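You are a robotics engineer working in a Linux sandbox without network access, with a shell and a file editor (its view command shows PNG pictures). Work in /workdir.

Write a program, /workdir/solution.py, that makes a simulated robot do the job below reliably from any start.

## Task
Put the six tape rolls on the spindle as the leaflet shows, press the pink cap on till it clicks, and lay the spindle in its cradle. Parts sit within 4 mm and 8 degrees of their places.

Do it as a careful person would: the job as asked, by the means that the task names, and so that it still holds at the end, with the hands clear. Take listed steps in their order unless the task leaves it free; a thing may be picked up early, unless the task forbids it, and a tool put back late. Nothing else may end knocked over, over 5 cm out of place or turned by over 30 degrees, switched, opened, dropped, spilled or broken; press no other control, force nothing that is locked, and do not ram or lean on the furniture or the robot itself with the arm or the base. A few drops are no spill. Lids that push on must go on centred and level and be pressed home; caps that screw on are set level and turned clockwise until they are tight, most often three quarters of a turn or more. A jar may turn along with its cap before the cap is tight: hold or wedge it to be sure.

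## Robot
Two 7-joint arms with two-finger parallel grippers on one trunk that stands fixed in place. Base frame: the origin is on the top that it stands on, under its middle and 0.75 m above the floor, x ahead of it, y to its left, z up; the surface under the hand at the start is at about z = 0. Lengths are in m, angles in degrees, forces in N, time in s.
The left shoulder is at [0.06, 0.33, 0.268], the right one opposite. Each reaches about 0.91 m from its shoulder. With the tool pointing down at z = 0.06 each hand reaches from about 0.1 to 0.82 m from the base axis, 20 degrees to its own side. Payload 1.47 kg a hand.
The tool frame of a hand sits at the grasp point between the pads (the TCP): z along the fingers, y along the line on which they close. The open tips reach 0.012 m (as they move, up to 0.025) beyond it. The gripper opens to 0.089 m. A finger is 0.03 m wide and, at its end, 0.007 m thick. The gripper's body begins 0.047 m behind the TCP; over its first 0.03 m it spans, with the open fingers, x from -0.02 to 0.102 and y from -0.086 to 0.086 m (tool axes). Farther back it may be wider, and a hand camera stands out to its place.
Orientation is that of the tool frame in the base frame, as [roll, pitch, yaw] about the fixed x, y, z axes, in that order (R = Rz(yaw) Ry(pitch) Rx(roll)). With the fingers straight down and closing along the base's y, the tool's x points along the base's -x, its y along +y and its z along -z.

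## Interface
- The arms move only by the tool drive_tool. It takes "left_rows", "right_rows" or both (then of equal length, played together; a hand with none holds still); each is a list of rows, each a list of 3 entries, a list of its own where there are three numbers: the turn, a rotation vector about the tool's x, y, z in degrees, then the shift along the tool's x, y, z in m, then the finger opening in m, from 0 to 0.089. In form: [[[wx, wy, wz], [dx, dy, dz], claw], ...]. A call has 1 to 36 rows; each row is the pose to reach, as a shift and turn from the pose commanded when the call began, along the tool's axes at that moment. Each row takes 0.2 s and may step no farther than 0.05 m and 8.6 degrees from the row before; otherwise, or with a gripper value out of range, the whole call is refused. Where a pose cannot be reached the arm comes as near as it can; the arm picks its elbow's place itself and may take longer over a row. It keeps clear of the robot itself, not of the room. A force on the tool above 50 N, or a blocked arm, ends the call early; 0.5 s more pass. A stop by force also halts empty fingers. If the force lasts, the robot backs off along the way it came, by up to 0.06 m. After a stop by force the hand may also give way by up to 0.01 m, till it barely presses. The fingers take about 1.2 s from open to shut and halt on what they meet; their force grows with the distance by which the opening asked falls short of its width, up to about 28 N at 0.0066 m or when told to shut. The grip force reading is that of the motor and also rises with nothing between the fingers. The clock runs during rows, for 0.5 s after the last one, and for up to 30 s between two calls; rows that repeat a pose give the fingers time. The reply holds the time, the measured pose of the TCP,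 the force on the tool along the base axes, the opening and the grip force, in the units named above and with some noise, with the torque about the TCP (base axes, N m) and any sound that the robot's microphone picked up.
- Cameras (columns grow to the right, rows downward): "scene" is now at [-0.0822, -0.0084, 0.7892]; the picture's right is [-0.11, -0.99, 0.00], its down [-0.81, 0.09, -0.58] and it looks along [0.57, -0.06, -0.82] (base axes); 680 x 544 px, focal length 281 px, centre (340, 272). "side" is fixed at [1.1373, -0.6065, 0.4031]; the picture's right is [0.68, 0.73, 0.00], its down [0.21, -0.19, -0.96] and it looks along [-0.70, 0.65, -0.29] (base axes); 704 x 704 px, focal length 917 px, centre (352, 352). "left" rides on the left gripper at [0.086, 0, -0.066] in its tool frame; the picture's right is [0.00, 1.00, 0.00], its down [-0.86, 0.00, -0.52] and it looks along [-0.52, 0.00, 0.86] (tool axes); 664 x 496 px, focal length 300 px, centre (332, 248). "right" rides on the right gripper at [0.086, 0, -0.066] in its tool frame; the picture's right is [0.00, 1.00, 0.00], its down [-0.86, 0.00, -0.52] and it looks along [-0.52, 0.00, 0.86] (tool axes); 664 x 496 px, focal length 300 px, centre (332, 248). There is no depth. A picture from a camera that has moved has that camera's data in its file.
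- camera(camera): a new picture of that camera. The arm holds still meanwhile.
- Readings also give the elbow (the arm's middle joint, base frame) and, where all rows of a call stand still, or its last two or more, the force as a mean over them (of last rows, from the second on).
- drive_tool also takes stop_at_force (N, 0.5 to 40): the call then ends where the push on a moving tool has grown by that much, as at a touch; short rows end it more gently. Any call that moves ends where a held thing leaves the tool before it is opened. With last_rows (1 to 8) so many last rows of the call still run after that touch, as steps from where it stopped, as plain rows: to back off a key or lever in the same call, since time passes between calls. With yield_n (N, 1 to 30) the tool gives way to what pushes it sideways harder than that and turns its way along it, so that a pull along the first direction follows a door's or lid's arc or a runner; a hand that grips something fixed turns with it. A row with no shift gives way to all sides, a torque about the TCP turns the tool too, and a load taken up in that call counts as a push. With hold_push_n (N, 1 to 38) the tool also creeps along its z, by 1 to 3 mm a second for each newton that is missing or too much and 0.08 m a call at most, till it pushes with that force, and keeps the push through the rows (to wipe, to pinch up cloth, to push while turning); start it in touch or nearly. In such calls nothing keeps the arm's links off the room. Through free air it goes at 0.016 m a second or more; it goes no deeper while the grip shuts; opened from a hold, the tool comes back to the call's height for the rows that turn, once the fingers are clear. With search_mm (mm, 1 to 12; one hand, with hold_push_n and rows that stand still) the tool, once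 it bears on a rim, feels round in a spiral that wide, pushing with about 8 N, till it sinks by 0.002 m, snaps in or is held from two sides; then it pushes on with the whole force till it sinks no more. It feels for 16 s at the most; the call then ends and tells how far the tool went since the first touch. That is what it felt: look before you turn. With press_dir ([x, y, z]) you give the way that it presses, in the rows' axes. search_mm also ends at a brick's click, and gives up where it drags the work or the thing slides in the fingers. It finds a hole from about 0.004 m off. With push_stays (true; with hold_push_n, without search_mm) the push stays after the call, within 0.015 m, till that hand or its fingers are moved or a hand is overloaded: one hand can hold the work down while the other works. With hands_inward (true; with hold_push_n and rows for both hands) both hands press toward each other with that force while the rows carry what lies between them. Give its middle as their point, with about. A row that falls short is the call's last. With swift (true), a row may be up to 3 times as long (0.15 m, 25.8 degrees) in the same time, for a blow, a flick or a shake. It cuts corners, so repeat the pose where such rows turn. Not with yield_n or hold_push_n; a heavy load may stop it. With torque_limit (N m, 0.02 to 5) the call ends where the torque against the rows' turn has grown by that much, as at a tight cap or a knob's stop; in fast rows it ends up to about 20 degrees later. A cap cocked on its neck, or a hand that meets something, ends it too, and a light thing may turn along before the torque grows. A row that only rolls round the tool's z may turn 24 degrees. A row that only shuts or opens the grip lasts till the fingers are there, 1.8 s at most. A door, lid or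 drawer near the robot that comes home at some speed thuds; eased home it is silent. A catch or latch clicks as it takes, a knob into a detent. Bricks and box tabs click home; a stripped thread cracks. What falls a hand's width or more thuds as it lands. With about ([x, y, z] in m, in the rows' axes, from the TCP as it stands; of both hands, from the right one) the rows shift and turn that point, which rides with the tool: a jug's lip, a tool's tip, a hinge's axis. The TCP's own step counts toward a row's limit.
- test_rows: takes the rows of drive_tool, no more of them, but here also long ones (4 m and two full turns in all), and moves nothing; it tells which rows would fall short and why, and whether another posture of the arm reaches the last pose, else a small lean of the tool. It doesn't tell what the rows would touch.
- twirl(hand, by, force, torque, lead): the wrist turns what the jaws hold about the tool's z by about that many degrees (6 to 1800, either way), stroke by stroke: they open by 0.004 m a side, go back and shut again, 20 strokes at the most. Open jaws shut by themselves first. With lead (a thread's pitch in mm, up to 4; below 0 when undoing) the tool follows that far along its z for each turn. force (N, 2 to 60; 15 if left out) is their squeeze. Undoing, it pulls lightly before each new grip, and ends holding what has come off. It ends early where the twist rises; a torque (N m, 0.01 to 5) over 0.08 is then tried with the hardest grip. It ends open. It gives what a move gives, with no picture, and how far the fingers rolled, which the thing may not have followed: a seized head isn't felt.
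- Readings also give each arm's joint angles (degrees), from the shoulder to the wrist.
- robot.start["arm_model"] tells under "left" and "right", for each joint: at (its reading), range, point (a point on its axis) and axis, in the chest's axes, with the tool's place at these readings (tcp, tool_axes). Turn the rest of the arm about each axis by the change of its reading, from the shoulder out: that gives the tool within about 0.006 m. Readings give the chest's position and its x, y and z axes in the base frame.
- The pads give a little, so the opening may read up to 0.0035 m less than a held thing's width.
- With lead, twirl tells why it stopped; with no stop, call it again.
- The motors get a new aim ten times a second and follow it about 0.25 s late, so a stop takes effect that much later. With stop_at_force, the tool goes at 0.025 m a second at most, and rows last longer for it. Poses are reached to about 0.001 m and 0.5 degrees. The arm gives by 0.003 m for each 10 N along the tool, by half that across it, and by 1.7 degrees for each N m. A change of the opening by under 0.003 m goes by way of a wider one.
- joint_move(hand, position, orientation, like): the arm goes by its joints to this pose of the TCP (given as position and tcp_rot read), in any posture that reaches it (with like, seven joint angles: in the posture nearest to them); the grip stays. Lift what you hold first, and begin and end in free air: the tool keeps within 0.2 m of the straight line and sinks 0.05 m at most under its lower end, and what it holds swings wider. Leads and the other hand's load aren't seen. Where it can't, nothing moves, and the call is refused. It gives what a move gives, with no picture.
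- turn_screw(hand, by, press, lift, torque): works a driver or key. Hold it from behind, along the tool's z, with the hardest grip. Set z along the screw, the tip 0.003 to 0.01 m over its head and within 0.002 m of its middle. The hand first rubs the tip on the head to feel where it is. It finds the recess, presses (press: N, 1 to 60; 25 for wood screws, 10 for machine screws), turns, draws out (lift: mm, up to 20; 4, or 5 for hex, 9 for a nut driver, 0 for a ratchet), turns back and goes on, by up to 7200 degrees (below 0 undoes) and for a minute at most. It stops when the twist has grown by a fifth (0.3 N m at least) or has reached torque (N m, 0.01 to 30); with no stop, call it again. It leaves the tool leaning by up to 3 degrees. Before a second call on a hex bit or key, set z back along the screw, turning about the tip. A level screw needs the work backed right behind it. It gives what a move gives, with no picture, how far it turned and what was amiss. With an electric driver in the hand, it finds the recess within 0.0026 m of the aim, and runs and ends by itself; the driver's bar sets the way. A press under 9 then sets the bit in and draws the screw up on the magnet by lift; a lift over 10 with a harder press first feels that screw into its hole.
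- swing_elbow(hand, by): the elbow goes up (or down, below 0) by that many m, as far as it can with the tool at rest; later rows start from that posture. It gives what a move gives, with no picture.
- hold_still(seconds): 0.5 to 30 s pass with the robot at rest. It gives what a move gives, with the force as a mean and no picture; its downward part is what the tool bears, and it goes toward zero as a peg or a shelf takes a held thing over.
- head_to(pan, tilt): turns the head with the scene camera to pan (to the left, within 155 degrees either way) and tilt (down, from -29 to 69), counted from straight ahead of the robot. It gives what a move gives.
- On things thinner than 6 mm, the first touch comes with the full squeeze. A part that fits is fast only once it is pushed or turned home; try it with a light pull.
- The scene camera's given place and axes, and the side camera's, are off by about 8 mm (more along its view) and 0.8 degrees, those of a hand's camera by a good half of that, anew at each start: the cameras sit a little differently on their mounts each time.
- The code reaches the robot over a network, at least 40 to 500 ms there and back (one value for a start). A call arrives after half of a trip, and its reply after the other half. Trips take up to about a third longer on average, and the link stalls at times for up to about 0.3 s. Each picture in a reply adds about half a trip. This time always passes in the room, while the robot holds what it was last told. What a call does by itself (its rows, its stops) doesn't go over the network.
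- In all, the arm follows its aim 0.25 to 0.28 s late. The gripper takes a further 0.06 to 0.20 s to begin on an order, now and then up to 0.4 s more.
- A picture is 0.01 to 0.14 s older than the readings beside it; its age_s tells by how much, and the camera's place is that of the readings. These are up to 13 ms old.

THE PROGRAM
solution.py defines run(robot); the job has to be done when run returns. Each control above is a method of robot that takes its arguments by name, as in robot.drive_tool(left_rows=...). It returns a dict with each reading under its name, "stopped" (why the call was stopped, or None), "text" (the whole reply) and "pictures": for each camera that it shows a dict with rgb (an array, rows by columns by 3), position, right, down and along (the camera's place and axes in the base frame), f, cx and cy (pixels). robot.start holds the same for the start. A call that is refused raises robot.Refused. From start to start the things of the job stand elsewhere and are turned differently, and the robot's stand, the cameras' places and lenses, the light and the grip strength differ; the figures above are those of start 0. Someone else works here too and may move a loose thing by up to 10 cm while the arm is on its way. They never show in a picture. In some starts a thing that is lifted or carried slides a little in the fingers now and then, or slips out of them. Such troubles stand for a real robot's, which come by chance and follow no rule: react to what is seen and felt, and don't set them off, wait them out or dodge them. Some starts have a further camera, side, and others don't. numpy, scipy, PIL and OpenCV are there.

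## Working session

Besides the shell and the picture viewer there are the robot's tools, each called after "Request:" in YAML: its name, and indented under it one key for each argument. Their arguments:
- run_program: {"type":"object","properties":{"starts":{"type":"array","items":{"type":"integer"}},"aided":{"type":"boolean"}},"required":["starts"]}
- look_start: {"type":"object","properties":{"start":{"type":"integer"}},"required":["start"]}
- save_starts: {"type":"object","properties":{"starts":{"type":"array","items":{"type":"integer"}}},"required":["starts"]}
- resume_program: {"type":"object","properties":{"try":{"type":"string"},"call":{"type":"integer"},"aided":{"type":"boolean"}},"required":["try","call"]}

Start 0 reads:
t: 0.0
left_position: [0.3411, 0.1922, 0.3492]
left_tcp_rot: [180.0, 0.0, -180.0]
left_ft_force: [1.4, 0.2, -0.2]
left_moment: [-0.02, -0.04, 0.0]
left_gripper_width: 0.0888
left_grip_force: 0.0
left_joint angles: [61.9, -36.4, -24.7, 125.7, -14.4, 88.1, -138.0]
left_elbow: [0.0146, 0.4616, 0.5321]
right_position: [0.3763, -0.1087, 0.3399]
right_tcp_rot: [180.0, 0.0, -180.0]
right_ft_force: [0.1, 0.5, -0.2]
right_moment: [-0.03, -0.03, 0.02]
right_gripper_width: 0.0888
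right_grip_force: 0.0
right_joint angles: [48.4, -18.3, -11.2, 116.7, -3.5, 81.3, -141.7]
right_elbow: [0.0379, -0.3684, 0.5605]
chest position: [-0.0002, 0.0001, 0.268]
chest axes: [[1.0, -0.0002, 0.0], [0.0002, 1.0, 0.0], [0.0, 0.0, 1.0]]
head pan, tilt: [-6.2, 54.9]
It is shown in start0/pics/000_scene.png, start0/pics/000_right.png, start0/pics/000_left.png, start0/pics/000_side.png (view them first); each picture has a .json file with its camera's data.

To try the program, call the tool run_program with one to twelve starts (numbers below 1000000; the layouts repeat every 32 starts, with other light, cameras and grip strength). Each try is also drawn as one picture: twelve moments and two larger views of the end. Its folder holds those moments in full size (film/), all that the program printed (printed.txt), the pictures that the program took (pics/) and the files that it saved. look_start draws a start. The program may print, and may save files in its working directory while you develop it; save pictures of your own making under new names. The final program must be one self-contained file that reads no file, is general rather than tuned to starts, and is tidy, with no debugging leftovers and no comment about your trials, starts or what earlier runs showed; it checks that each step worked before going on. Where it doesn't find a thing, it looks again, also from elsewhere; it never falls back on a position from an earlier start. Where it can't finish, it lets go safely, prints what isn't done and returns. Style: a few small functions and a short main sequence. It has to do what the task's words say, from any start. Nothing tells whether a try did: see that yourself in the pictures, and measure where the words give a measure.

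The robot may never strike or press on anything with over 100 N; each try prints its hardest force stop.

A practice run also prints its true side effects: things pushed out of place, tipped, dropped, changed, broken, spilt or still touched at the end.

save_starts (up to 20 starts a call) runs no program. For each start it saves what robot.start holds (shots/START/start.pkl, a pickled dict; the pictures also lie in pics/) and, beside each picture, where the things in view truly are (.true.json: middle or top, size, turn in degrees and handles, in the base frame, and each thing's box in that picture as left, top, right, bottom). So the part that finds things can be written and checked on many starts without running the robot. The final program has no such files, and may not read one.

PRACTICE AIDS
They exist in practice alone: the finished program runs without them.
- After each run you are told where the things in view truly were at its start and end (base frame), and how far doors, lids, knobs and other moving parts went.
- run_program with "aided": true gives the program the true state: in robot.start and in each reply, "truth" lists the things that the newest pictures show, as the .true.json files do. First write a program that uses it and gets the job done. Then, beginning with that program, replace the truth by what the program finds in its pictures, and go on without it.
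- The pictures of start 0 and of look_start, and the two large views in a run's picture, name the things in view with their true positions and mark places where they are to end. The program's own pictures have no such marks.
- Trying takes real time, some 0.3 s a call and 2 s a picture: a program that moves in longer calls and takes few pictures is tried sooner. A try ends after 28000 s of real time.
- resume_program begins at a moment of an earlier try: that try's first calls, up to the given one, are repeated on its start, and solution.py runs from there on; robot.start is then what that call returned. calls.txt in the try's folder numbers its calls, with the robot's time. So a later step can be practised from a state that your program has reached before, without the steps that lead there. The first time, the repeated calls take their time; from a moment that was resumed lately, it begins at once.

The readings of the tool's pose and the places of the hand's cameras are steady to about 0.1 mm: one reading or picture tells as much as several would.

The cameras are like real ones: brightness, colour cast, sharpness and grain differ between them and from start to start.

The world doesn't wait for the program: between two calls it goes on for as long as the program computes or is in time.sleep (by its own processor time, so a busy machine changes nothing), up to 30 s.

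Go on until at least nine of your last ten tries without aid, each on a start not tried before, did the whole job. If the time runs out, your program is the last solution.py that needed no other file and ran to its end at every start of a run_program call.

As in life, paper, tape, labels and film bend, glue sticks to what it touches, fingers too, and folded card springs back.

```bash
cd /workdir; ls -laR . | head -50; cat start0/pics/*.json; nproc; free -g; python3 -c "import cv2, scipy, numpy; print(cv2.__version__, scipy.__version__, numpy.__version__)"; pip list 2>/dev/null
```

```text
.:
total 16
drwxr-xr-x  4 agent agent 4096 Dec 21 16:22 .
drwxr-xr-x 22 root  root  4096 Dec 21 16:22 ..
drwxr-xr-x  2 agent agent 4096 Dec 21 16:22 pics
drwxr-xr-x  3 agent agent 4096 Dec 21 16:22 start0

./pics:
total 8
drwxr-xr-x 2 agent agent 4096 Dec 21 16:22 .
drwxr-xr-x 4 agent agent 4096 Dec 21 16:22 ..

./start0:
total 12
drwxr-xr-x 3 agent agent 4096 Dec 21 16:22 .
drwxr-xr-x 4 agent agent 4096 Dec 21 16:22 ..
drwxr-xr-x 2 agent agent 4096 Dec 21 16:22 pics

./start0/pics:
total 1976
drwxr-xr-x 2 agent agent   4096 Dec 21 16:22 .
drwxr-xr-x 3 agent agent   4096 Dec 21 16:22 ..
-rw-r--r-- 1 agent agent    194 Jan  1  1970 000_left.json
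-rw-r--r-- 1 agent agent 423841 Jan  1  1970 000_left.png
-rw-r--r-- 1 agent agent    194 Jan  1  1970 000_right.json
-rw-r--r-- 1 agent agent 445094 Jan  1  1970 000_right.png
-rw-r--r-- 1 agent agent    200 Jan  1  1970 000_scene.json
-rw-r--r-- 1 agent agent 486632 Jan  1  1970 000_scene.png
-rw-r--r-- 1 agent agent    198 Jan  1  1970 000_side.json
-rw-r--r-- 1 agent agent 638778 Jan  1  1970 000_side.png
{"position": [0.2554, 0.1928, 0.415], "right": [-0.0011, 1.0, -0.0001], "down": [0.8557, 0.001, 0.5174], "along": [0.5174, 0.0004, -0.8557], "f": 300.0, "cx": 332.0, "cy": 248.0, "age_s": 0.053}{"position": [0.2906, -0.108, 0.407], "right": [-0.0011, 1.0, -0.0003], "down": [0.8561, 0.001, 0.5168], "along": [0.5168, 0.0003, -0.8561], "f": 300.0, "cx": 332.0, "cy": 248.0, "age_s": 0.048}{"position": [-0.0822, -0.0084, 0.7892], "right": [-0.1078, -0.9942, 0.0], "down": [-0.8131, 0.0882, -0.5754], "along": [0.572, -0.0621, -0.8179], "f": 280.6, "cx": 340.0, "cy": 272.0, "age_s": 0.048}{"position": [1.1373, -0.6065, 0.4031], "right": [0.6785, 0.7346, 0.0], "down": [0.2096, -0.1936, -0.9584], "along": [-0.7041, 0.6503, -0.2854], "f": 916.7, "cx": 352.0, "cy": 352.0, "age_s": 0.075}2
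               total        used        free      shared  buff/cache   available
Mem:               3           0           3           0           0           3
Swap:              0           0           0
4.12.0 1.16.1 2.3.5
```

View /workdir/start0/pics/000_scene.png

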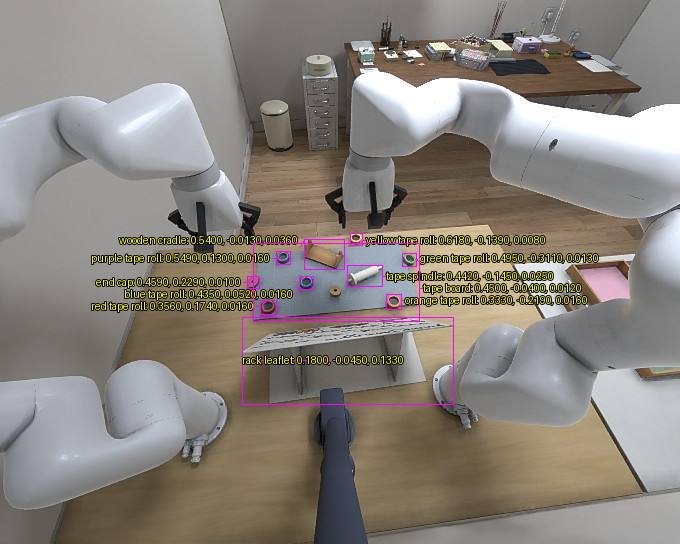

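View /workdir/start0/pics/000_right.png

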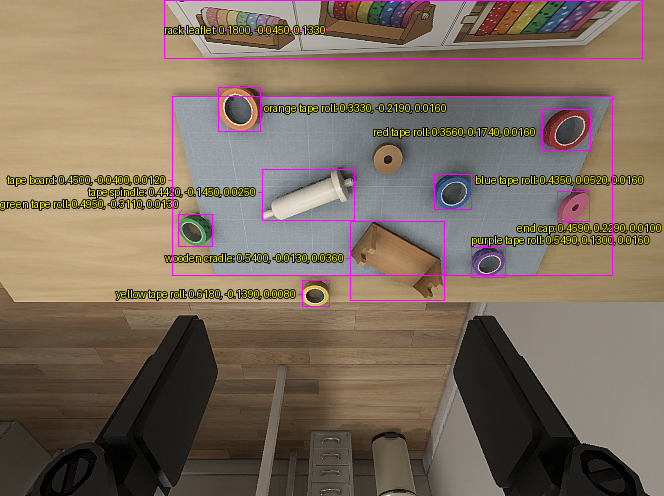

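View /workdir/start0/pics/000_left.png

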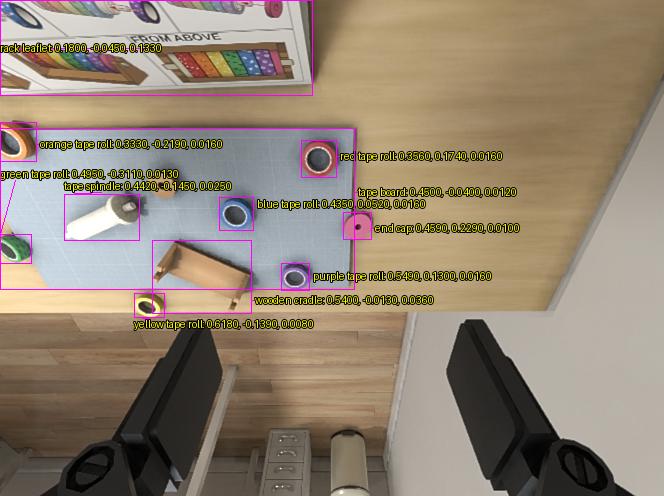

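View /workdir/start0/pics/000_side.png

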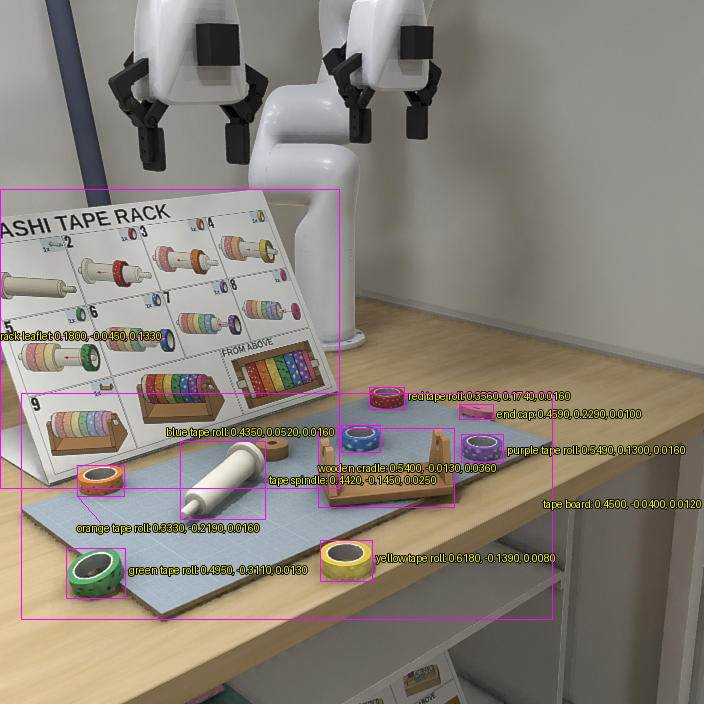

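Request:
save_starts:
  starts: [0,1,2,3,4,5,6,7,8,9,10,11,12,13,14,15]

```text
shots/0: start.pkl, pics/000_scene.true.json, pics/000_right.true.json, pics/000_left.true.json, pics/000_side.true.json
shots/1: start.pkl, pics/000_scene.true.json, pics/000_right.true.json, pics/000_left.true.json, pics/000_side.true.json
shots/2: start.pkl, pics/000_scene.true.json, pics/000_right.true.json, pics/000_left.true.json, pics/000_side.true.json
shots/3: start.pkl, pics/000_scene.true.json, pics/000_right.true.json, pics/000_left.true.json, pics/000_side.true.json
shots/4: start.pkl, pics/000_scene.true.json, pics/000_right.true.json, pics/000_left.true.json, pics/000_side.true.json
shots/5: start.pkl, pics/000_scene.true.json, pics/000_right.true.json, pics/000_left.true.json, pics/000_side.true.json
shots/6: start.pkl, pics/000_scene.true.json, pics/000_right.true.json, pics/000_left.true.json, pics/000_side.true.json
shots/7: start.pkl, pics/000_scene.true.json, pics/000_right.true.json, pics/000_left.true.json, pics/000_side.true.json
shots/8: start.pkl, pics/000_scene.true.json, pics/000_right.true.json, pics/000_left.true.json, pics/000_side.true.json
shots/9: start.pkl, pics/000_scene.true.json, pics/000_right.true.json, pics/000_left.true.json, pics/000_side.true.json
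shots/10: start.pkl, pics/000_scene.true.json, pics/000_right.true.json, pics/000_left.true.json, pics/000_side.true.json
shots/11: start.pkl, pics/000_scene.true.json, pics/000_right.true.json, pics/000_left.true.json, pics/000_side.true.json
shots/12: start.pkl, pics/000_scene.true.json, pics/000_right.true.json, pics/000_left.true.json, pics/000_side.true.json
shots/13: start.pkl, pics/000_scene.true.json, pics/000_right.true.json, pics/000_left.true.json, pics/000_side.true.json
shots/14: start.pkl, pics/000_scene.true.json, pics/000_right.true.json, pics/000_left.true.json, pics/000_side.true.json
shots/15: start.pkl, pics/000_scene.true.json, pics/000_right.true.json, pics/000_left.true.json, pics/000_side.true.json
```

```bash
cd /workdir; ls -R shots | head -60; cat shots/0/pics/*right*.true.json; python3 -c "
import pickle
d=pickle.load(open('shots/0/start.pkl','rb'))
for k,v in d.items():
    if k=='pictures':
        for c,p in v.items(): print(c,{a:(b if a!='rgb' else b.shape) for a,b in p.items()})
    else: print(k,':',v)
"
```

```text
shots:
0
1
10
11
12
13
14
15
2
3
4
5
6
7
8
9

shots/0:
pics
start.pkl

shots/0/pics:
000_left.json
000_left.png
000_left.true.json
000_right.json
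000_right.png
000_right.true.json
000_scene.json
000_scene.png
000_scene.true.json
000_side.json
000_side.png
000_side.true.json

shots/1:
pics
start.pkl

shots/1/pics:
000_left.json
000_left.png
000_left.true.json
000_right.json
000_right.png
000_right.true.json
000_scene.json
000_scene.png
000_scene.true.json
000_side.json
000_side.png
000_side.true.json

shots/10:
pics
start.pkl

shots/10/pics:
000_left.json
{"time_s": 0.0, "things": [{"name": "wooden cradle", "centre": [0.54, -0.013, 0.036], "size": [0.126, 0.064, 0.056], "yaw": 59.0, "tilt": 0, "foot_top_z": [0.008, 0.064], "box": [350, 221, 444, 300]}, {"name": "tape spindle", "centre": [0.442, -0.145, 0.025], "size": [0.042, 0.042, 0.134], "yaw": -159.0, "tilt": 94, "foot_top_z": [-0.008, 0.058], "box": [262, 169, 354, 220]}, {"name": "red tape roll", "centre": [0.356, 0.174, 0.016], "size": [0.046, 0.046, 0.015], "yaw": -28.0, "tilt": 0, "foot_top_z": [0.008, 0.023], "box": [542, 109, 590, 150]}, {"name": "orange tape roll", "centre": [0.333, -0.219, 0.016], "size": [0.046, 0.046, 0.015], "yaw": 116.0, "tilt": 0, "foot_top_z": [0.008, 0.023], "box": [218, 87, 260, 131]}, {"name": "yellow tape roll", "centre": [0.618, -0.139, 0.008], "size": [0.046, 0.046, 0.015], "yaw": -96.0, "tilt": 0, "foot_top_z": [0.0, 0.015], "box": [302, 280, 329, 306]}, {"name": "green tape roll", "centre": [0.495, -0.311, 0.013], "size": [0.046, 0.046, 0.015], "yaw": -26.0, "tilt": 15, "foot_top_z": [-0.002, 0.028], "box": [178, 214, 212, 246]}, {"name": "blue tape roll", "centre": [0.435, 0.052, 0.016], "size": [0.046, 0.046, 0.015], "yaw": -7.0, "tilt": 0, "foot_top_z": [0.008, 0.023], "box": [434, 174, 471, 209]}, {"name": "purple tape roll", "centre": [0.549, 0.13, 0.016], "size": [0.046, 0.046, 0.015], "yaw": -133.0, "tilt": 0, "foot_top_z":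 [0.008, 0.023], "box": [471, 247, 505, 277]}, {"name": "end cap", "centre": [0.459, 0.229, 0.01], "size": [0.042, 0.042, 0.008], "yaw": -120.0, "tilt": 16, "foot_top_z": [-0.002, 0.021], "box": [557, 191, 589, 221]}, {"name": "rack leaflet", "centre": [0.18, -0.045, 0.133], "size": [0.42, 0.193, 0.265], "yaw": 92.0, "tilt": 0, "foot_top_z": [0.0, 0.265], "box": [164, 0, 642, 58]}, {"name": "tape board", "centre": [0.45, -0.04, 0.012], "size": [0.52, 0.26, 0.023], "yaw": 90.0, "tilt": 0, "foot_top_z": [0.0, 0.023], "box": [172, 96, 612, 275]}]}stopped : None
text : t: 0.0
left_position: [0.3411, 0.1922, 0.3492]
left_tcp_rot: [180.0, 0.0, -180.0]
left_ft_force: [1.4, 0.2, -0.2]
left_moment: [-0.02, -0.04, 0.0]
left_gripper_width: 0.0888
left_grip_force: 0.0
left_joint angles: [61.9, -36.4, -24.7, 125.7, -14.4, 88.1, -138.0]
left_elbow: [0.0146, 0.4616, 0.5321]
right_position: [0.3763, -0.1087, 0.3399]
right_tcp_rot: [180.0, 0.0, -180.0]
right_ft_force: [0.1, 0.5, -0.2]
right_moment: [-0.03, -0.03, 0.02]
right_gripper_width: 0.0888
right_grip_force: 0.0
right_joint angles: [48.4, -18.3, -11.2, 116.7, -3.5, 81.3, -141.7]
right_elbow: [0.0379, -0.3684, 0.5605]
chest position: [-0.0002, 0.0001, 0.268]
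chest axes: [[1.0, -0.0002, 0.0], [0.0002, 1.0, 0.0], [0.0, 0.0, 1.0]]
head pan, tilt: [-6.2, 54.9]
t : 0.0
left_position : [0.3411, 0.1922, 0.3492]
left_tcp_rot : [180.0, 0.0, -180.0]
left_ft_force : [1.4, 0.2, -0.2]
left_moment : [-0.02, -0.04, 0.0]
left_gripper_width : 0.0888
left_grip_force : 0.0
left_joint angles : [61.9, -36.4, -24.7, 125.7, -14.4, 88.1, -138.0]
left_elbow : [0.0146, 0.4616, 0.5321]
right_position : [0.3763, -0.1087, 0.3399]
right_tcp_rot : [180.0, 0.0, -180.0]
right_ft_force : [0.1, 0.5, -0.2]
right_moment : [-0.03, -0.03, 0.02]
right_gripper_width : 0.0888
right_grip_force : 0.0
right_joint angles : [48.4, -18.3, -11.2, 116.7, -3.5, 81.3, -141.7]
right_elbow : [0.0379, -0.3684, 0.5605]
chest position : [-0.0002, 0.0001, 0.268]
chest axes : [[1.0, -0.0002, 0.0], [0.0002, 1.0, 0.0], [0.0, 0.0, 1.0]]
head pan, tilt : [-6.2, 54.9]
scene {'position': array([-0.0822, -0.0084,  0.7892]), 'right': array([-0.1078, -0.9942,  0.    ]), 'down': array([-0.8131,  0.0882, -0.5754]), 'along': array([ 0.572 , -0.0621, -0.8179]), 'f': 280.6, 'cx': 340.0, 'cy': 272.0, 'age_s': 0.048, 'rgb': (544, 680, 3)}
right {'position': array([ 0.2906, -0.108 ,  0.407 ]), 'right': array([-1.1e-03,  1.0e+00, -3.0e-04]), 'down': array([0.8561, 0.001 , 0.5168]), 'along': array([ 5.168e-01,  3.000e-04, -8.561e-01]), 'f': 300.0, 'cx': 332.0, 'cy': 248.0, 'age_s': 0.048, 'rgb': (496, 664, 3)}
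left {'position': array([0.2554, 0.1928, 0.415 ]), 'right': array([-1.1e-03,  1.0e+00, -1.0e-04]), 'down': array([0.8557, 0.001 , 0.5174]), 'along': array([ 5.174e-01,  4.000e-04, -8.557e-01]), 'f': 300.0, 'cx': 332.0, 'cy': 248.0, 'age_s': 0.053, 'rgb': (496, 664, 3)}
side {'position': array([ 1.1373, -0.6065,  0.4031]), 'right': array([0.6785, 0.7346, 0.    ]), 'down': array([ 0.2096, -0.1936, -0.9584]), 'along': array([-0.7041,  0.6503, -0.2854]), 'f': 916.7, 'cx': 352.0, 'cy': 352.0, 'age_s': 0.075, 'rgb': (704, 704, 3)}
arm_model : {'left': {'at': [61.92, -36.37, -24.74, 125.7, -14.39, 88.13, -137.97], 'range': [[-175.0, 175.0], [-116.0, 118.0], [-175.0, 175.0], [-3.0, 181.0], [-175.0, 175.0], [-95.0, 178.0], [-175.0, 175.0]], 'point': [[0.06, 0.33, 0.0], [0.06, 0.33, 0.0], [-0.0218, 0.4833, 0.236], [0.0157, 0.4598, 0.2642], [0.2846, 0.2432, 0.3281], [0.2846, 0.2432, 0.3281], [0.3411, 0.1923, 0.2311]], 'axis': [[0.0, 0.0, -1.0], [0.8823, 0.4707, 0.0], [0.2791, -0.5232, -0.8052], [0.6426, 0.7249, -0.2482], [-0.7423, 0.6692, 0.0325], [0.6696, 0.7427, 0.0002], [-0.0002, -0.0001, 1.0]], 'slides': [False, False, False, False, False, False, False], 'tcp': [0.3411, 0.1923, 0.0813], 'tool_axes': [[-1.0, 0.0001, -0.0001], [0.0001, 1.0, 0.0001], [0.0002, 0.0001, -1.0]]}, 'right': {'at': [48.39, -18.32, -11.16, 116.74, -3.53, 81.29, -141.67], 'range': [[-175.0, 175.0], [-116.0, 118.0], [-175.0, 175.0], [-3.0, 181.0], [-175.0, 175.0], [-95.0, 178.0], [-175.0, 175.0]], 'point': [[0.06, -0.33, 0.0], [0.06, -0.33, 0.0], [-0.0012, -0.3989, 0.2782], [0.0389, -0.3691, 0.2944], [0.3167, -0.1556, 0.3189], [0.3167, -0.1556, 0.3189], [0.3763, -0.1085, 0.2219]], 'axis': [[0.0, 0.0, 1.0], [-0.7476, 0.6641, 0.0], [-0.2088, -0.235, 0.9493], [-0.6115, 0.7889, 0.0608], [0.7755, 0.6128, -0.1516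], [-0.62, 0.7846, 0.0], [-0.0001, -0.0001, -1.0]], 'slides': [False, False, False, False, False, False, False], 'tcp': [0.3763, -0.1085, 0.0721], 'tool_axes': [[-1.0, 0.0002, 0.0001], [0.0002, 1.0, -0.0001], [-0.0001, -0.0001, -1.0]]}}
```

Request:
save_starts:
  starts: [16,17,18,19,20,21]

```text
shots/16: start.pkl, pics/000_scene.true.json, pics/000_right.true.json, pics/000_left.true.json, pics/000_side.true.json
shots/17: start.pkl, pics/000_scene.true.json, pics/000_right.true.json, pics/000_left.true.json, pics/000_side.true.json
shots/18: start.pkl, pics/000_scene.true.json, pics/000_right.true.json, pics/000_left.true.json, pics/000_side.true.json
shots/19: start.pkl, pics/000_scene.true.json, pics/000_right.true.json, pics/000_left.true.json, pics/000_side.true.json
shots/20: start.pkl, pics/000_scene.true.json, pics/000_right.true.json, pics/000_left.true.json, pics/000_side.true.json
shots/21: start.pkl, pics/000_scene.true.json, pics/000_right.true.json, pics/000_left.true.json, pics/000_side.true.json
```

```bash
cd /workdir; cat > show_truth.py <<'E'
import json,sys,glob,pickle
for s in range(int(sys.argv[1]),int(sys.argv[2])):
    th={}
    for f in glob.glob(f'shots/{s}/pics/*.true.json'):
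        for t in json.load(open(f))['things']: th[t['name']]=t
    d=pickle.load(open(f'shots/{s}/start.pkl','rb'))
    print('== start',s,list(d['pictures']),d['left_position'],d['right_position'],d['chest position'],d['head pan, tilt'])
    for n,t in sorted(th.items()): print('  ',n,t['centre'],t['size'],t['yaw'],t['tilt'])
E
python3 show_truth.py 0 16
python3 -c "
from PIL import Image
ims=[Image.open(f'shots/{s}/pics/000_side.png').resize((500,500)) for s in range(12)]
W=Image.new('RGB',(2000,1500))
for i,m in enumerate(ims): W.paste(m,(i%4*500,i//4*500))
W.save('pics/m_side.png')
ims=[Image.open(f'shots/{s}/pics/000_right.png') for s in range(9)]
W=Image.new('RGB',(664*3,496*3))
for i,m in enumerate(ims): W.paste(m,(i%3*664,i//3*496))
W.save('pics/m_right.png')
"
```

```text
== start 0 ['scene', 'right', 'left', 'side'] [0.3411, 0.1922, 0.3492] [0.3763, -0.1087, 0.3399] [-0.0002, 0.0001, 0.268] [-6.2, 54.9]
   blue tape roll [0.435, 0.052, 0.016] [0.046, 0.046, 0.015] -7.0 0
   end cap [0.459, 0.229, 0.01] [0.042, 0.042, 0.008] -120.0 16
   green tape roll [0.495, -0.311, 0.013] [0.046, 0.046, 0.015] -26.0 15
   orange tape roll [0.333, -0.219, 0.016] [0.046, 0.046, 0.015] 116.0 0
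   purple tape roll [0.549, 0.13, 0.016] [0.046, 0.046, 0.015] -133.0 0
   rack leaflet [0.18, -0.045, 0.133] [0.42, 0.193, 0.265] 92.0 0
   red tape roll [0.356, 0.174, 0.016] [0.046, 0.046, 0.015] -28.0 0
   tape board [0.45, -0.04, 0.012] [0.52, 0.26, 0.023] 90.0 0
   tape spindle [0.442, -0.145, 0.025] [0.042, 0.042, 0.134] -159.0 94
   wooden cradle [0.54, -0.013, 0.036] [0.126, 0.064, 0.056] 59.0 0
   yellow tape roll [0.618, -0.139, 0.008] [0.046, 0.046, 0.015] -96.0 0
== start 1 ['scene', 'right', 'left', 'side'] [0.4196, 0.1953, 0.2588] [0.4521, -0.0987, 0.2581] [-0.0002, 0.0, 0.2681] [-0.3, 57.5]
   blue tape roll [0.492, -0.168, 0.016] [0.046, 0.046, 0.015] -14.0 0
   end cap [0.587, 0.138, 0.01] [0.042, 0.042, 0.008] 179.0 17
   green tape roll [0.524, -0.236, 0.016] [0.046, 0.046, 0.015] 15.0 0
   orange tape roll [0.369, -0.07, 0.016] [0.046, 0.046, 0.015] 100.0 0
   purple tape roll [0.492, 0.24, 0.016] [0.046, 0.046, 0.015] -40.0 0
   rack leaflet [0.173, 0.031, 0.133] [0.42, 0.193, 0.265] 91.0 0
   red tape roll [0.415, 0.283, 0.013] [0.046, 0.046, 0.015] -146.0 13
   tape board [0.45, 0.01, 0.012] [0.52, 0.26, 0.023] 90.0 0
   tape spindle [0.27, -0.174, 0.054] [0.042, 0.042, 0.134] -65.0 41
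   wooden cradle [0.556, -0.018, 0.036] [0.126, 0.064, 0.056] -142.0 0
   yellow tape roll [0.403, 0.115, 0.016] [0.046, 0.046, 0.015] 151.0 0
== start 2 ['scene', 'right', 'left', 'side'] [0.3445, 0.1863, 0.3599] [0.4314, -0.1669, 0.2719] [-0.0, 0.0001, 0.2682] [-12.1, 47.6]
   blue tape roll [0.401, 0.116, 0.016] [0.046, 0.046, 0.015] 49.0 0
   end cap [0.519, 0.083, 0.012] [0.042, 0.042, 0.008] 146.0 0
   green tape roll [0.413, -0.134, 0.016] [0.046, 0.046, 0.015] -120.0 0
   orange tape roll [0.456, -0.033, 0.016] [0.046, 0.046, 0.015] -18.0 0
   purple tape roll [0.37, 0.246, 0.008] [0.046, 0.046, 0.015] 88.0 0
   rack leaflet [0.175, -0.04, 0.133] [0.42, 0.193, 0.265] 90.0 0
   red tape roll [0.324, 0.012, 0.016] [0.046, 0.046, 0.015] 36.0 0
   tape board [0.45, -0.04, 0.012] [0.52, 0.26, 0.023] 90.0 0
   tape spindle [0.586, -0.285, 0.067] [0.042, 0.042, 0.134] 133.0 0
   wooden cradle [0.544, -0.057, 0.036] [0.126, 0.064, 0.056] -77.0 0
   yellow tape roll [0.565, 0.251, 0.008] [0.046, 0.046, 0.015] 3.0 0
== start 3 ['scene', 'right', 'left', 'side'] [0.4449, 0.4433, 0.3358] [0.5453, -0.0811, 0.2717] [0.0001, -0.0001, 0.2679] [8.7, 54.4]
   blue tape roll [0.569, 0.173, 0.016] [0.046, 0.046, 0.015] 47.0 0
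   end cap [0.367, -0.063, 0.012] [0.042, 0.042, 0.008] -105.0 0
   green tape roll [0.59, -0.12, 0.013] [0.046, 0.046, 0.015] 19.0 15
   orange tape roll [0.349, -0.141, 0.016] [0.046, 0.046, 0.015] 151.0 0
   purple tape roll [0.579, 0.31, 0.014] [0.046, 0.046, 0.015] -164.0 17
   rack leaflet [0.196, -0.065, 0.133] [0.42, 0.193, 0.265] 92.0 0
   red tape roll [0.616, 0.007, 0.008] [0.046, 0.046, 0.015] 164.0 0
   tape board [0.45, 0.06, 0.012] [0.52, 0.26, 0.023] 90.0 0
   tape spindle [0.537, 0.051, 0.075] [0.042, 0.042, 0.134] -177.0 0
   wooden cradle [0.397, 0.331, 0.033] [0.126, 0.064, 0.056] 114.0 5
   yellow tape roll [0.358, 0.158, 0.016] [0.046, 0.046, 0.015] -128.0 0
== start 4 ['scene', 'right', 'left', 'side'] [0.4324, 0.1647, 0.2863] [0.3401, -0.194, 0.3505] [-0.0, 0.0001, 0.2679] [-9.7, 56.6]
   blue tape roll [0.463, -0.24, 0.016] [0.046, 0.046, 0.015] -22.0 0
   end cap [0.309, -0.099, 0.009] [0.042, 0.042, 0.008] 83.0 15
   green tape roll [0.571, -0.26, 0.016] [0.046, 0.046, 0.015] 19.0 0
   orange tape roll [0.389, 0.097, 0.016] [0.046, 0.046, 0.015] -128.0 0
   purple tape roll [0.584, -0.096, 0.015] [0.046, 0.046, 0.015] 40.0 20
   rack leaflet [0.175, -0.04, 0.133] [0.42, 0.193, 0.265] 90.0 0
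   red tape roll [0.602, 0.03, 0.012] [0.046, 0.046, 0.015] 13.0 11
   tape board [0.45, -0.04, 0.012] [0.52, 0.26, 0.023] 90.0 0
   tape spindle [0.43, -0.316, 0.067] [0.042, 0.042, 0.134] -24.0 0
   wooden cradle [0.468, -0.036, 0.036] [0.126, 0.064, 0.056] 69.0 0
   yellow tape roll [0.345, 0.171, 0.016] [0.046, 0.046, 0.015] 20.0 0
== start 5 ['scene', 'right', 'left', 'side'] [0.3627, 0.2876, 0.3319] [0.448, -0.1163, 0.2738] [-0.0001, -0.0001, 0.2681] [6.2, 54.2]
   blue tape roll [0.366, -0.172, 0.016] [0.046, 0.046, 0.015] 147.0 0
   end cap [0.356, 0.122, 0.012] [0.042, 0.042, 0.008] 27.0 0
   green tape roll [0.536, -0.195, 0.016] [0.046, 0.046, 0.015] 158.0 0
   orange tape roll [0.438, -0.007, 0.016] [0.046, 0.046, 0.015] 17.0 0
   purple tape roll [0.591, 0.298, 0.013] [0.046, 0.046, 0.015] 101.0 15
   rack leaflet [0.182, 0.037, 0.133] [0.42, 0.193, 0.265] 94.0 0
   red tape roll [0.57, 0.2, 0.016] [0.046, 0.046, 0.015] 127.0 0
   tape board [0.45, 0.06, 0.012] [0.52, 0.26, 0.023] 90.0 0
   tape spindle [0.34, 0.025, 0.075] [0.042, 0.042, 0.134] -115.0 0
   wooden cradle [0.588, 0.042, 0.034] [0.126, 0.064, 0.056] 108.0 10
   yellow tape roll [0.458, 0.302, 0.016] [0.046, 0.046, 0.015] 143.0 0
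== start 6 ['scene', 'right', 'left', 'side'] [0.3428, 0.1891, 0.3509] [0.665, -0.33, 0.2157] [-0.0001, 0.0002, 0.268] [4.4, 55.3]
   blue tape roll [0.492, -0.053, 0.016] [0.046, 0.046, 0.015] 0.0 0
   end cap [0.472, 0.044, 0.012] [0.042, 0.042, 0.008] 1.0 0
   green tape roll [0.557, -0.291, 0.008] [0.046, 0.046, 0.015] 178.0 0
   orange tape roll [0.317, 0.184, 0.015] [0.046, 0.046, 0.015] 145.0 20
   purple tape roll [0.352, 0.091, 0.016] [0.046, 0.046, 0.015] 48.0 0
   rack leaflet [0.175, 0.06, 0.133] [0.42, 0.193, 0.265] 90.0 0
   red tape roll [0.526, 0.189, 0.016] [0.046, 0.046, 0.015] -47.0 0
   tape board [0.45, 0.06, 0.012] [0.52, 0.26, 0.023] 90.0 0
   tape spindle [0.35, 0.268, 0.075] [0.042, 0.042, 0.134] 4.0 0
   wooden cradle [0.391, -0.197, 0.036] [0.126, 0.064, 0.056] -152.0 0
   yellow tape roll [0.577, 0.281, 0.016] [0.046, 0.046, 0.015] 64.0 0
== start 7 ['scene', 'right', 'left', 'side'] [0.3964, 0.2387, 0.2995] [0.4398, -0.1442, 0.2965] [0.0, -0.0, 0.2681] [-6.3, 54.0]
   blue tape roll [0.501, -0.169, 0.016] [0.046, 0.046, 0.015] 42.0 0
   end cap [0.448, 0.166, 0.012] [0.042, 0.042, 0.008] -72.0 0
   green tape roll [0.417, -0.271, 0.016] [0.046, 0.046, 0.015] -51.0 0
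   orange tape roll [0.613, -0.137, 0.008] [0.046, 0.046, 0.015] 155.0 0
   purple tape roll [0.349, 0.177, 0.016] [0.046, 0.046, 0.015] -155.0 0
   rack leaflet [0.186, -0.039, 0.133] [0.42, 0.193, 0.265] 92.0 0
   red tape roll [0.427, 0.255, 0.008] [0.046, 0.046, 0.015] 92.0 0
   tape board [0.45, -0.04, 0.012] [0.52, 0.26, 0.023] 90.0 0
   tape spindle [0.591, -0.02, 0.067] [0.042, 0.042, 0.134] -13.0 0
   wooden cradle [0.459, 0.079, 0.036] [0.126, 0.064, 0.056] 178.0 0
   yellow tape roll [0.412, -0.123, 0.016] [0.046, 0.046, 0.015] 131.0 0
== start 8 ['scene', 'right', 'left', 'side'] [0.3996, 0.2339, 0.3121] [0.487, -0.1163, 0.2623] [-0.0001, 0.0001, 0.268] [-5.1, 45.5]
   blue tape roll [0.558, -0.074, 0.016] [0.046, 0.046, 0.015] 159.0 0
   end cap [0.581, -0.003, 0.012] [0.042, 0.042, 0.008] -94.0 22
   green tape roll [0.601, -0.244, 0.008] [0.046, 0.046, 0.015] -145.0 0
   orange tape roll [0.397, -0.168, 0.016] [0.046, 0.046, 0.015] -136.0 0
   purple tape roll [0.424, 0.163, 0.016] [0.046, 0.046, 0.015] -97.0 0
   rack leaflet [0.176, -0.019, 0.133] [0.42, 0.193, 0.265] 92.0 0
   red tape roll [0.447, 0.325, 0.014] [0.046, 0.046, 0.015] -100.0 18
   tape board [0.45, 0.06, 0.012] [0.52, 0.26, 0.023] 90.0 0
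   tape spindle [0.562, 0.329, 0.067] [0.042, 0.042, 0.134] -108.0 0
   wooden cradle [0.548, 0.122, 0.036] [0.126, 0.064, 0.056] -82.0 0
   yellow tape roll [0.431, 0.054, 0.016] [0.046, 0.046, 0.015] 148.0 0
== start 9 ['scene', 'right', 'left', 'side'] [0.4152, 0.2043, 0.3119] [0.369, -0.1309, 0.3235] [-0.0, -0.0001, 0.268] [5.9, 56.0]
   blue tape roll [0.434, -0.16, 0.016] [0.046, 0.046, 0.015] -154.0 0
   end cap [0.315, -0.039, 0.01] [0.042, 0.042, 0.008] 46.0 19
   green tape roll [0.317, -0.209, 0.015] [0.046, 0.046, 0.015] 28.0 20
   orange tape roll [0.596, -0.028, 0.012] [0.046, 0.046, 0.015] -70.0 12
   purple tape roll [0.573, 0.252, 0.008] [0.046, 0.046, 0.015] 97.0 0
   rack leaflet [0.175, -0.04, 0.133] [0.42, 0.193, 0.265] 90.0 0
   red tape roll [0.593, 0.058, 0.013] [0.046, 0.046, 0.015] -161.0 13
   tape board [0.45, -0.04, 0.012] [0.52, 0.26, 0.023] 90.0 0
   tape spindle [0.553, 0.174, 0.075] [0.042, 0.042, 0.134] -155.0 0
   wooden cradle [0.48, -0.011, 0.036] [0.126, 0.064, 0.056] -84.0 0
   yellow tape roll [0.367, 0.178, 0.016] [0.046, 0.046, 0.015] 176.0 0
== start 10 ['scene', 'right', 'left', 'side'] [0.3705, 0.2776, 0.3426] [0.6653, -0.3302, 0.2159] [0.0001, 0.0001, 0.2681] [0.3, 54.2]
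   blue tape roll [0.606, -0.014, 0.008] [0.046, 0.046, 0.015] -109.0 0
   end cap [0.316, 0.128, 0.011] [0.042, 0.042, 0.008] 25.0 20
   green tape roll [0.529, -0.013, 0.016] [0.046, 0.046, 0.015] -1.0 0
   orange tape roll [0.337, -0.162, 0.016] [0.046, 0.046, 0.015] -142.0 0
   purple tape roll [0.469, 0.216, 0.016] [0.046, 0.046, 0.015] 146.0 0
   rack leaflet [0.175, 0.06, 0.133] [0.42, 0.193, 0.265] 90.0 0
   red tape roll [0.595, 0.247, 0.012] [0.046, 0.046, 0.015] -163.0 13
   tape board [0.45, 0.06, 0.012] [0.52, 0.26, 0.023] 90.0 0
   tape spindle [0.591, 0.075, 0.067] [0.042, 0.042, 0.134] 73.0 0
   wooden cradle [0.361, -0.046, 0.036] [0.126, 0.064, 0.056] 57.0 0
   yellow tape roll [0.35, 0.244, 0.016] [0.046, 0.046, 0.015] -60.0 0
== start 11 ['scene', 'right', 'left', 'side'] [0.4083, 0.2181, 0.3207] [0.4362, -0.1547, 0.253] [0.0, 0.0001, 0.268] [2.7, 54.5]
   blue tape roll [0.47, -0.184, 0.016] [0.046, 0.046, 0.015] -165.0 0
   end cap [0.611, -0.092, 0.004] [0.042, 0.042, 0.008] -131.0 0
   green tape roll [0.608, -0.17, 0.008] [0.046, 0.046, 0.015] 143.0 0
   orange tape roll [0.499, -0.007, 0.016] [0.046, 0.046, 0.015] 19.0 0
   purple tape roll [0.606, 0.028, 0.008] [0.046, 0.046, 0.015] -126.0 0
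   rack leaflet [0.187, 0.03, 0.133] [0.42, 0.193, 0.265] 89.0 0
   red tape roll [0.543, 0.296, 0.016] [0.046, 0.046, 0.015] -49.0 0
   tape board [0.45, 0.06, 0.012] [0.52, 0.26, 0.023] 90.0 0
   tape spindle [0.346, 0.062, 0.075] [0.042, 0.042, 0.134] 48.0 0
   wooden cradle [0.562, 0.191, 0.035] [0.126, 0.064, 0.056] -179.0 2
   yellow tape roll [0.458, 0.063, 0.016] [0.046, 0.046, 0.015] 93.0 0
== start 12 ['scene', 'right', 'left', 'side'] [0.3781, 0.1013, 0.3245] [0.3639, -0.1449, 0.3437] [0.0001, 0.0001, 0.2681] [-5.0, 55.2]
   blue tape roll [0.328, -0.25, 0.016] [0.046, 0.046, 0.015] -89.0 0
   end cap [0.315, 0.027, 0.011] [0.042, 0.042, 0.008] -100.0 19
   green tape roll [0.593, -0.235, 0.013] [0.046, 0.046, 0.015] 101.0 14
   orange tape roll [0.63, 0.058, 0.008] [0.046, 0.046, 0.015] 120.0 0
   purple tape roll [0.629, -0.105, 0.008] [0.046, 0.046, 0.015] -135.0 0
   rack leaflet [0.175, 0.033, 0.133] [0.42, 0.193, 0.265] 91.0 0
   red tape roll [0.609, 0.134, 0.008] [0.046, 0.046, 0.015] 15.0 0
   tape board [0.45, -0.04, 0.012] [0.52, 0.26, 0.023] 90.0 0
   tape spindle [0.481, -0.187, 0.075] [0.042, 0.042, 0.134] 46.0 0
   wooden cradle [0.516, -0.04, 0.036] [0.126, 0.064, 0.056] 90.0 0
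   yellow tape roll [0.595, -0.029, 0.012] [0.046, 0.046, 0.015] -91.0 13
== start 13 ['scene', 'right', 'left', 'side'] [0.4204, 0.1934, 0.2941] [0.364, -0.1443, 0.3566] [-0.0, 0.0001, 0.268] [-7.7, 56.0]
   blue tape roll [0.565, 0.044, 0.016] [0.046, 0.046, 0.015] -43.0 0
   end cap [0.314, 0.066, 0.01] [0.042, 0.042, 0.008] 3.0 18
   green tape roll [0.459, -0.242, 0.016] [0.046, 0.046, 0.015] 36.0 0
   orange tape roll [0.343, -0.142, 0.016] [0.046, 0.046, 0.015] 46.0 0
   purple tape roll [0.459, -0.157, 0.016] [0.046, 0.046, 0.015] -90.0 0
   rack leaflet [0.175, -0.04, 0.133] [0.42, 0.193, 0.265] 90.0 0
   red tape roll [0.405, 0.219, 0.016] [0.046, 0.046, 0.015] 179.0 0
   tape board [0.45, -0.04, 0.012] [0.52, 0.26, 0.023] 90.0 0
   tape spindle [0.4, -0.002, 0.075] [0.042, 0.042, 0.134] -161.0 0
   wooden cradle [0.566, -0.071, 0.036] [0.126, 0.064, 0.056] -55.0 0
   yellow tape roll [0.405, 0.15, 0.016] [0.046, 0.046, 0.015] 175.0 0
== start 14 ['scene', 'right', 'left', 'side'] [0.4593, 0.0583, 0.3463] [0.5497, -0.3304, 0.216] [-0.0002, -0.0001, 0.2681] [-27.5, 42.0]
   blue tape roll [0.48, -0.415, 0.008] [0.046, 0.046, 0.015] -4.0 0
   end cap [0.37, -0.319, 0.012] [0.042, 0.042, 0.008] 21.0 0
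   green tape roll [0.397, -0.243, 0.016] [0.046, 0.046, 0.015] 88.0 0
   orange tape roll [0.464, 0.0, 0.016] [0.046, 0.046, 0.015] 121.0 0
   purple tape roll [0.611, -0.017, 0.008] [0.046, 0.046, 0.015] -163.0 0
   rack leaflet [0.179, -0.009, 0.133] [0.42, 0.193, 0.265] 88.0 0
   red tape roll [0.627, 0.066, 0.008] [0.046, 0.046, 0.015] -66.0 0
   tape board [0.45, -0.09, 0.012] [0.52, 0.26, 0.023] 90.0 0
   tape spindle [0.556, -0.376, 0.067] [0.042, 0.042, 0.134] -154.0 0
   wooden cradle [0.486, -0.131, 0.036] [0.126, 0.064, 0.056] -86.0 0
   yellow tape roll [0.593, -0.162, 0.013] [0.046, 0.046, 0.015] 145.0 14
== start 15 ['scene', 'right', 'left', 'side'] [0.3848, 0.0723, 0.3362] [0.3792, -0.2653, 0.3284] [-0.0, -0.0, 0.2681] [-2.7, 55.9]
   blue tape roll [0.533, -0.333, 0.008] [0.046, 0.046, 0.015] -177.0 0
   end cap [0.591, -0.03, 0.009] [0.042, 0.042, 0.008] -134.0 15
   green tape roll [0.329, -0.207, 0.016] [0.046, 0.046, 0.015] 154.0 0
   orange tape roll [0.402, -0.298, 0.016] [0.046, 0.046, 0.015] -4.0 0
   purple tape roll [0.37, -0.116, 0.016] [0.046, 0.046, 0.015] -129.0 0
   rack leaflet [0.172, -0.014, 0.133] [0.42, 0.193, 0.265] 91.0 0
   red tape roll [0.348, 0.172, 0.016] [0.046, 0.046, 0.015] -36.0 0
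   tape board [0.45, -0.04, 0.012] [0.52, 0.26, 0.023] 90.0 0
   tape spindle [0.322, -0.003, 0.075] [0.042, 0.042, 0.134] 166.0 0
   wooden cradle [0.466, -0.084, 0.036] [0.126, 0.064, 0.056] 89.0 0
   yellow tape roll [0.503, -0.204, 0.016] [0.046, 0.046, 0.015] 40.0 0
```

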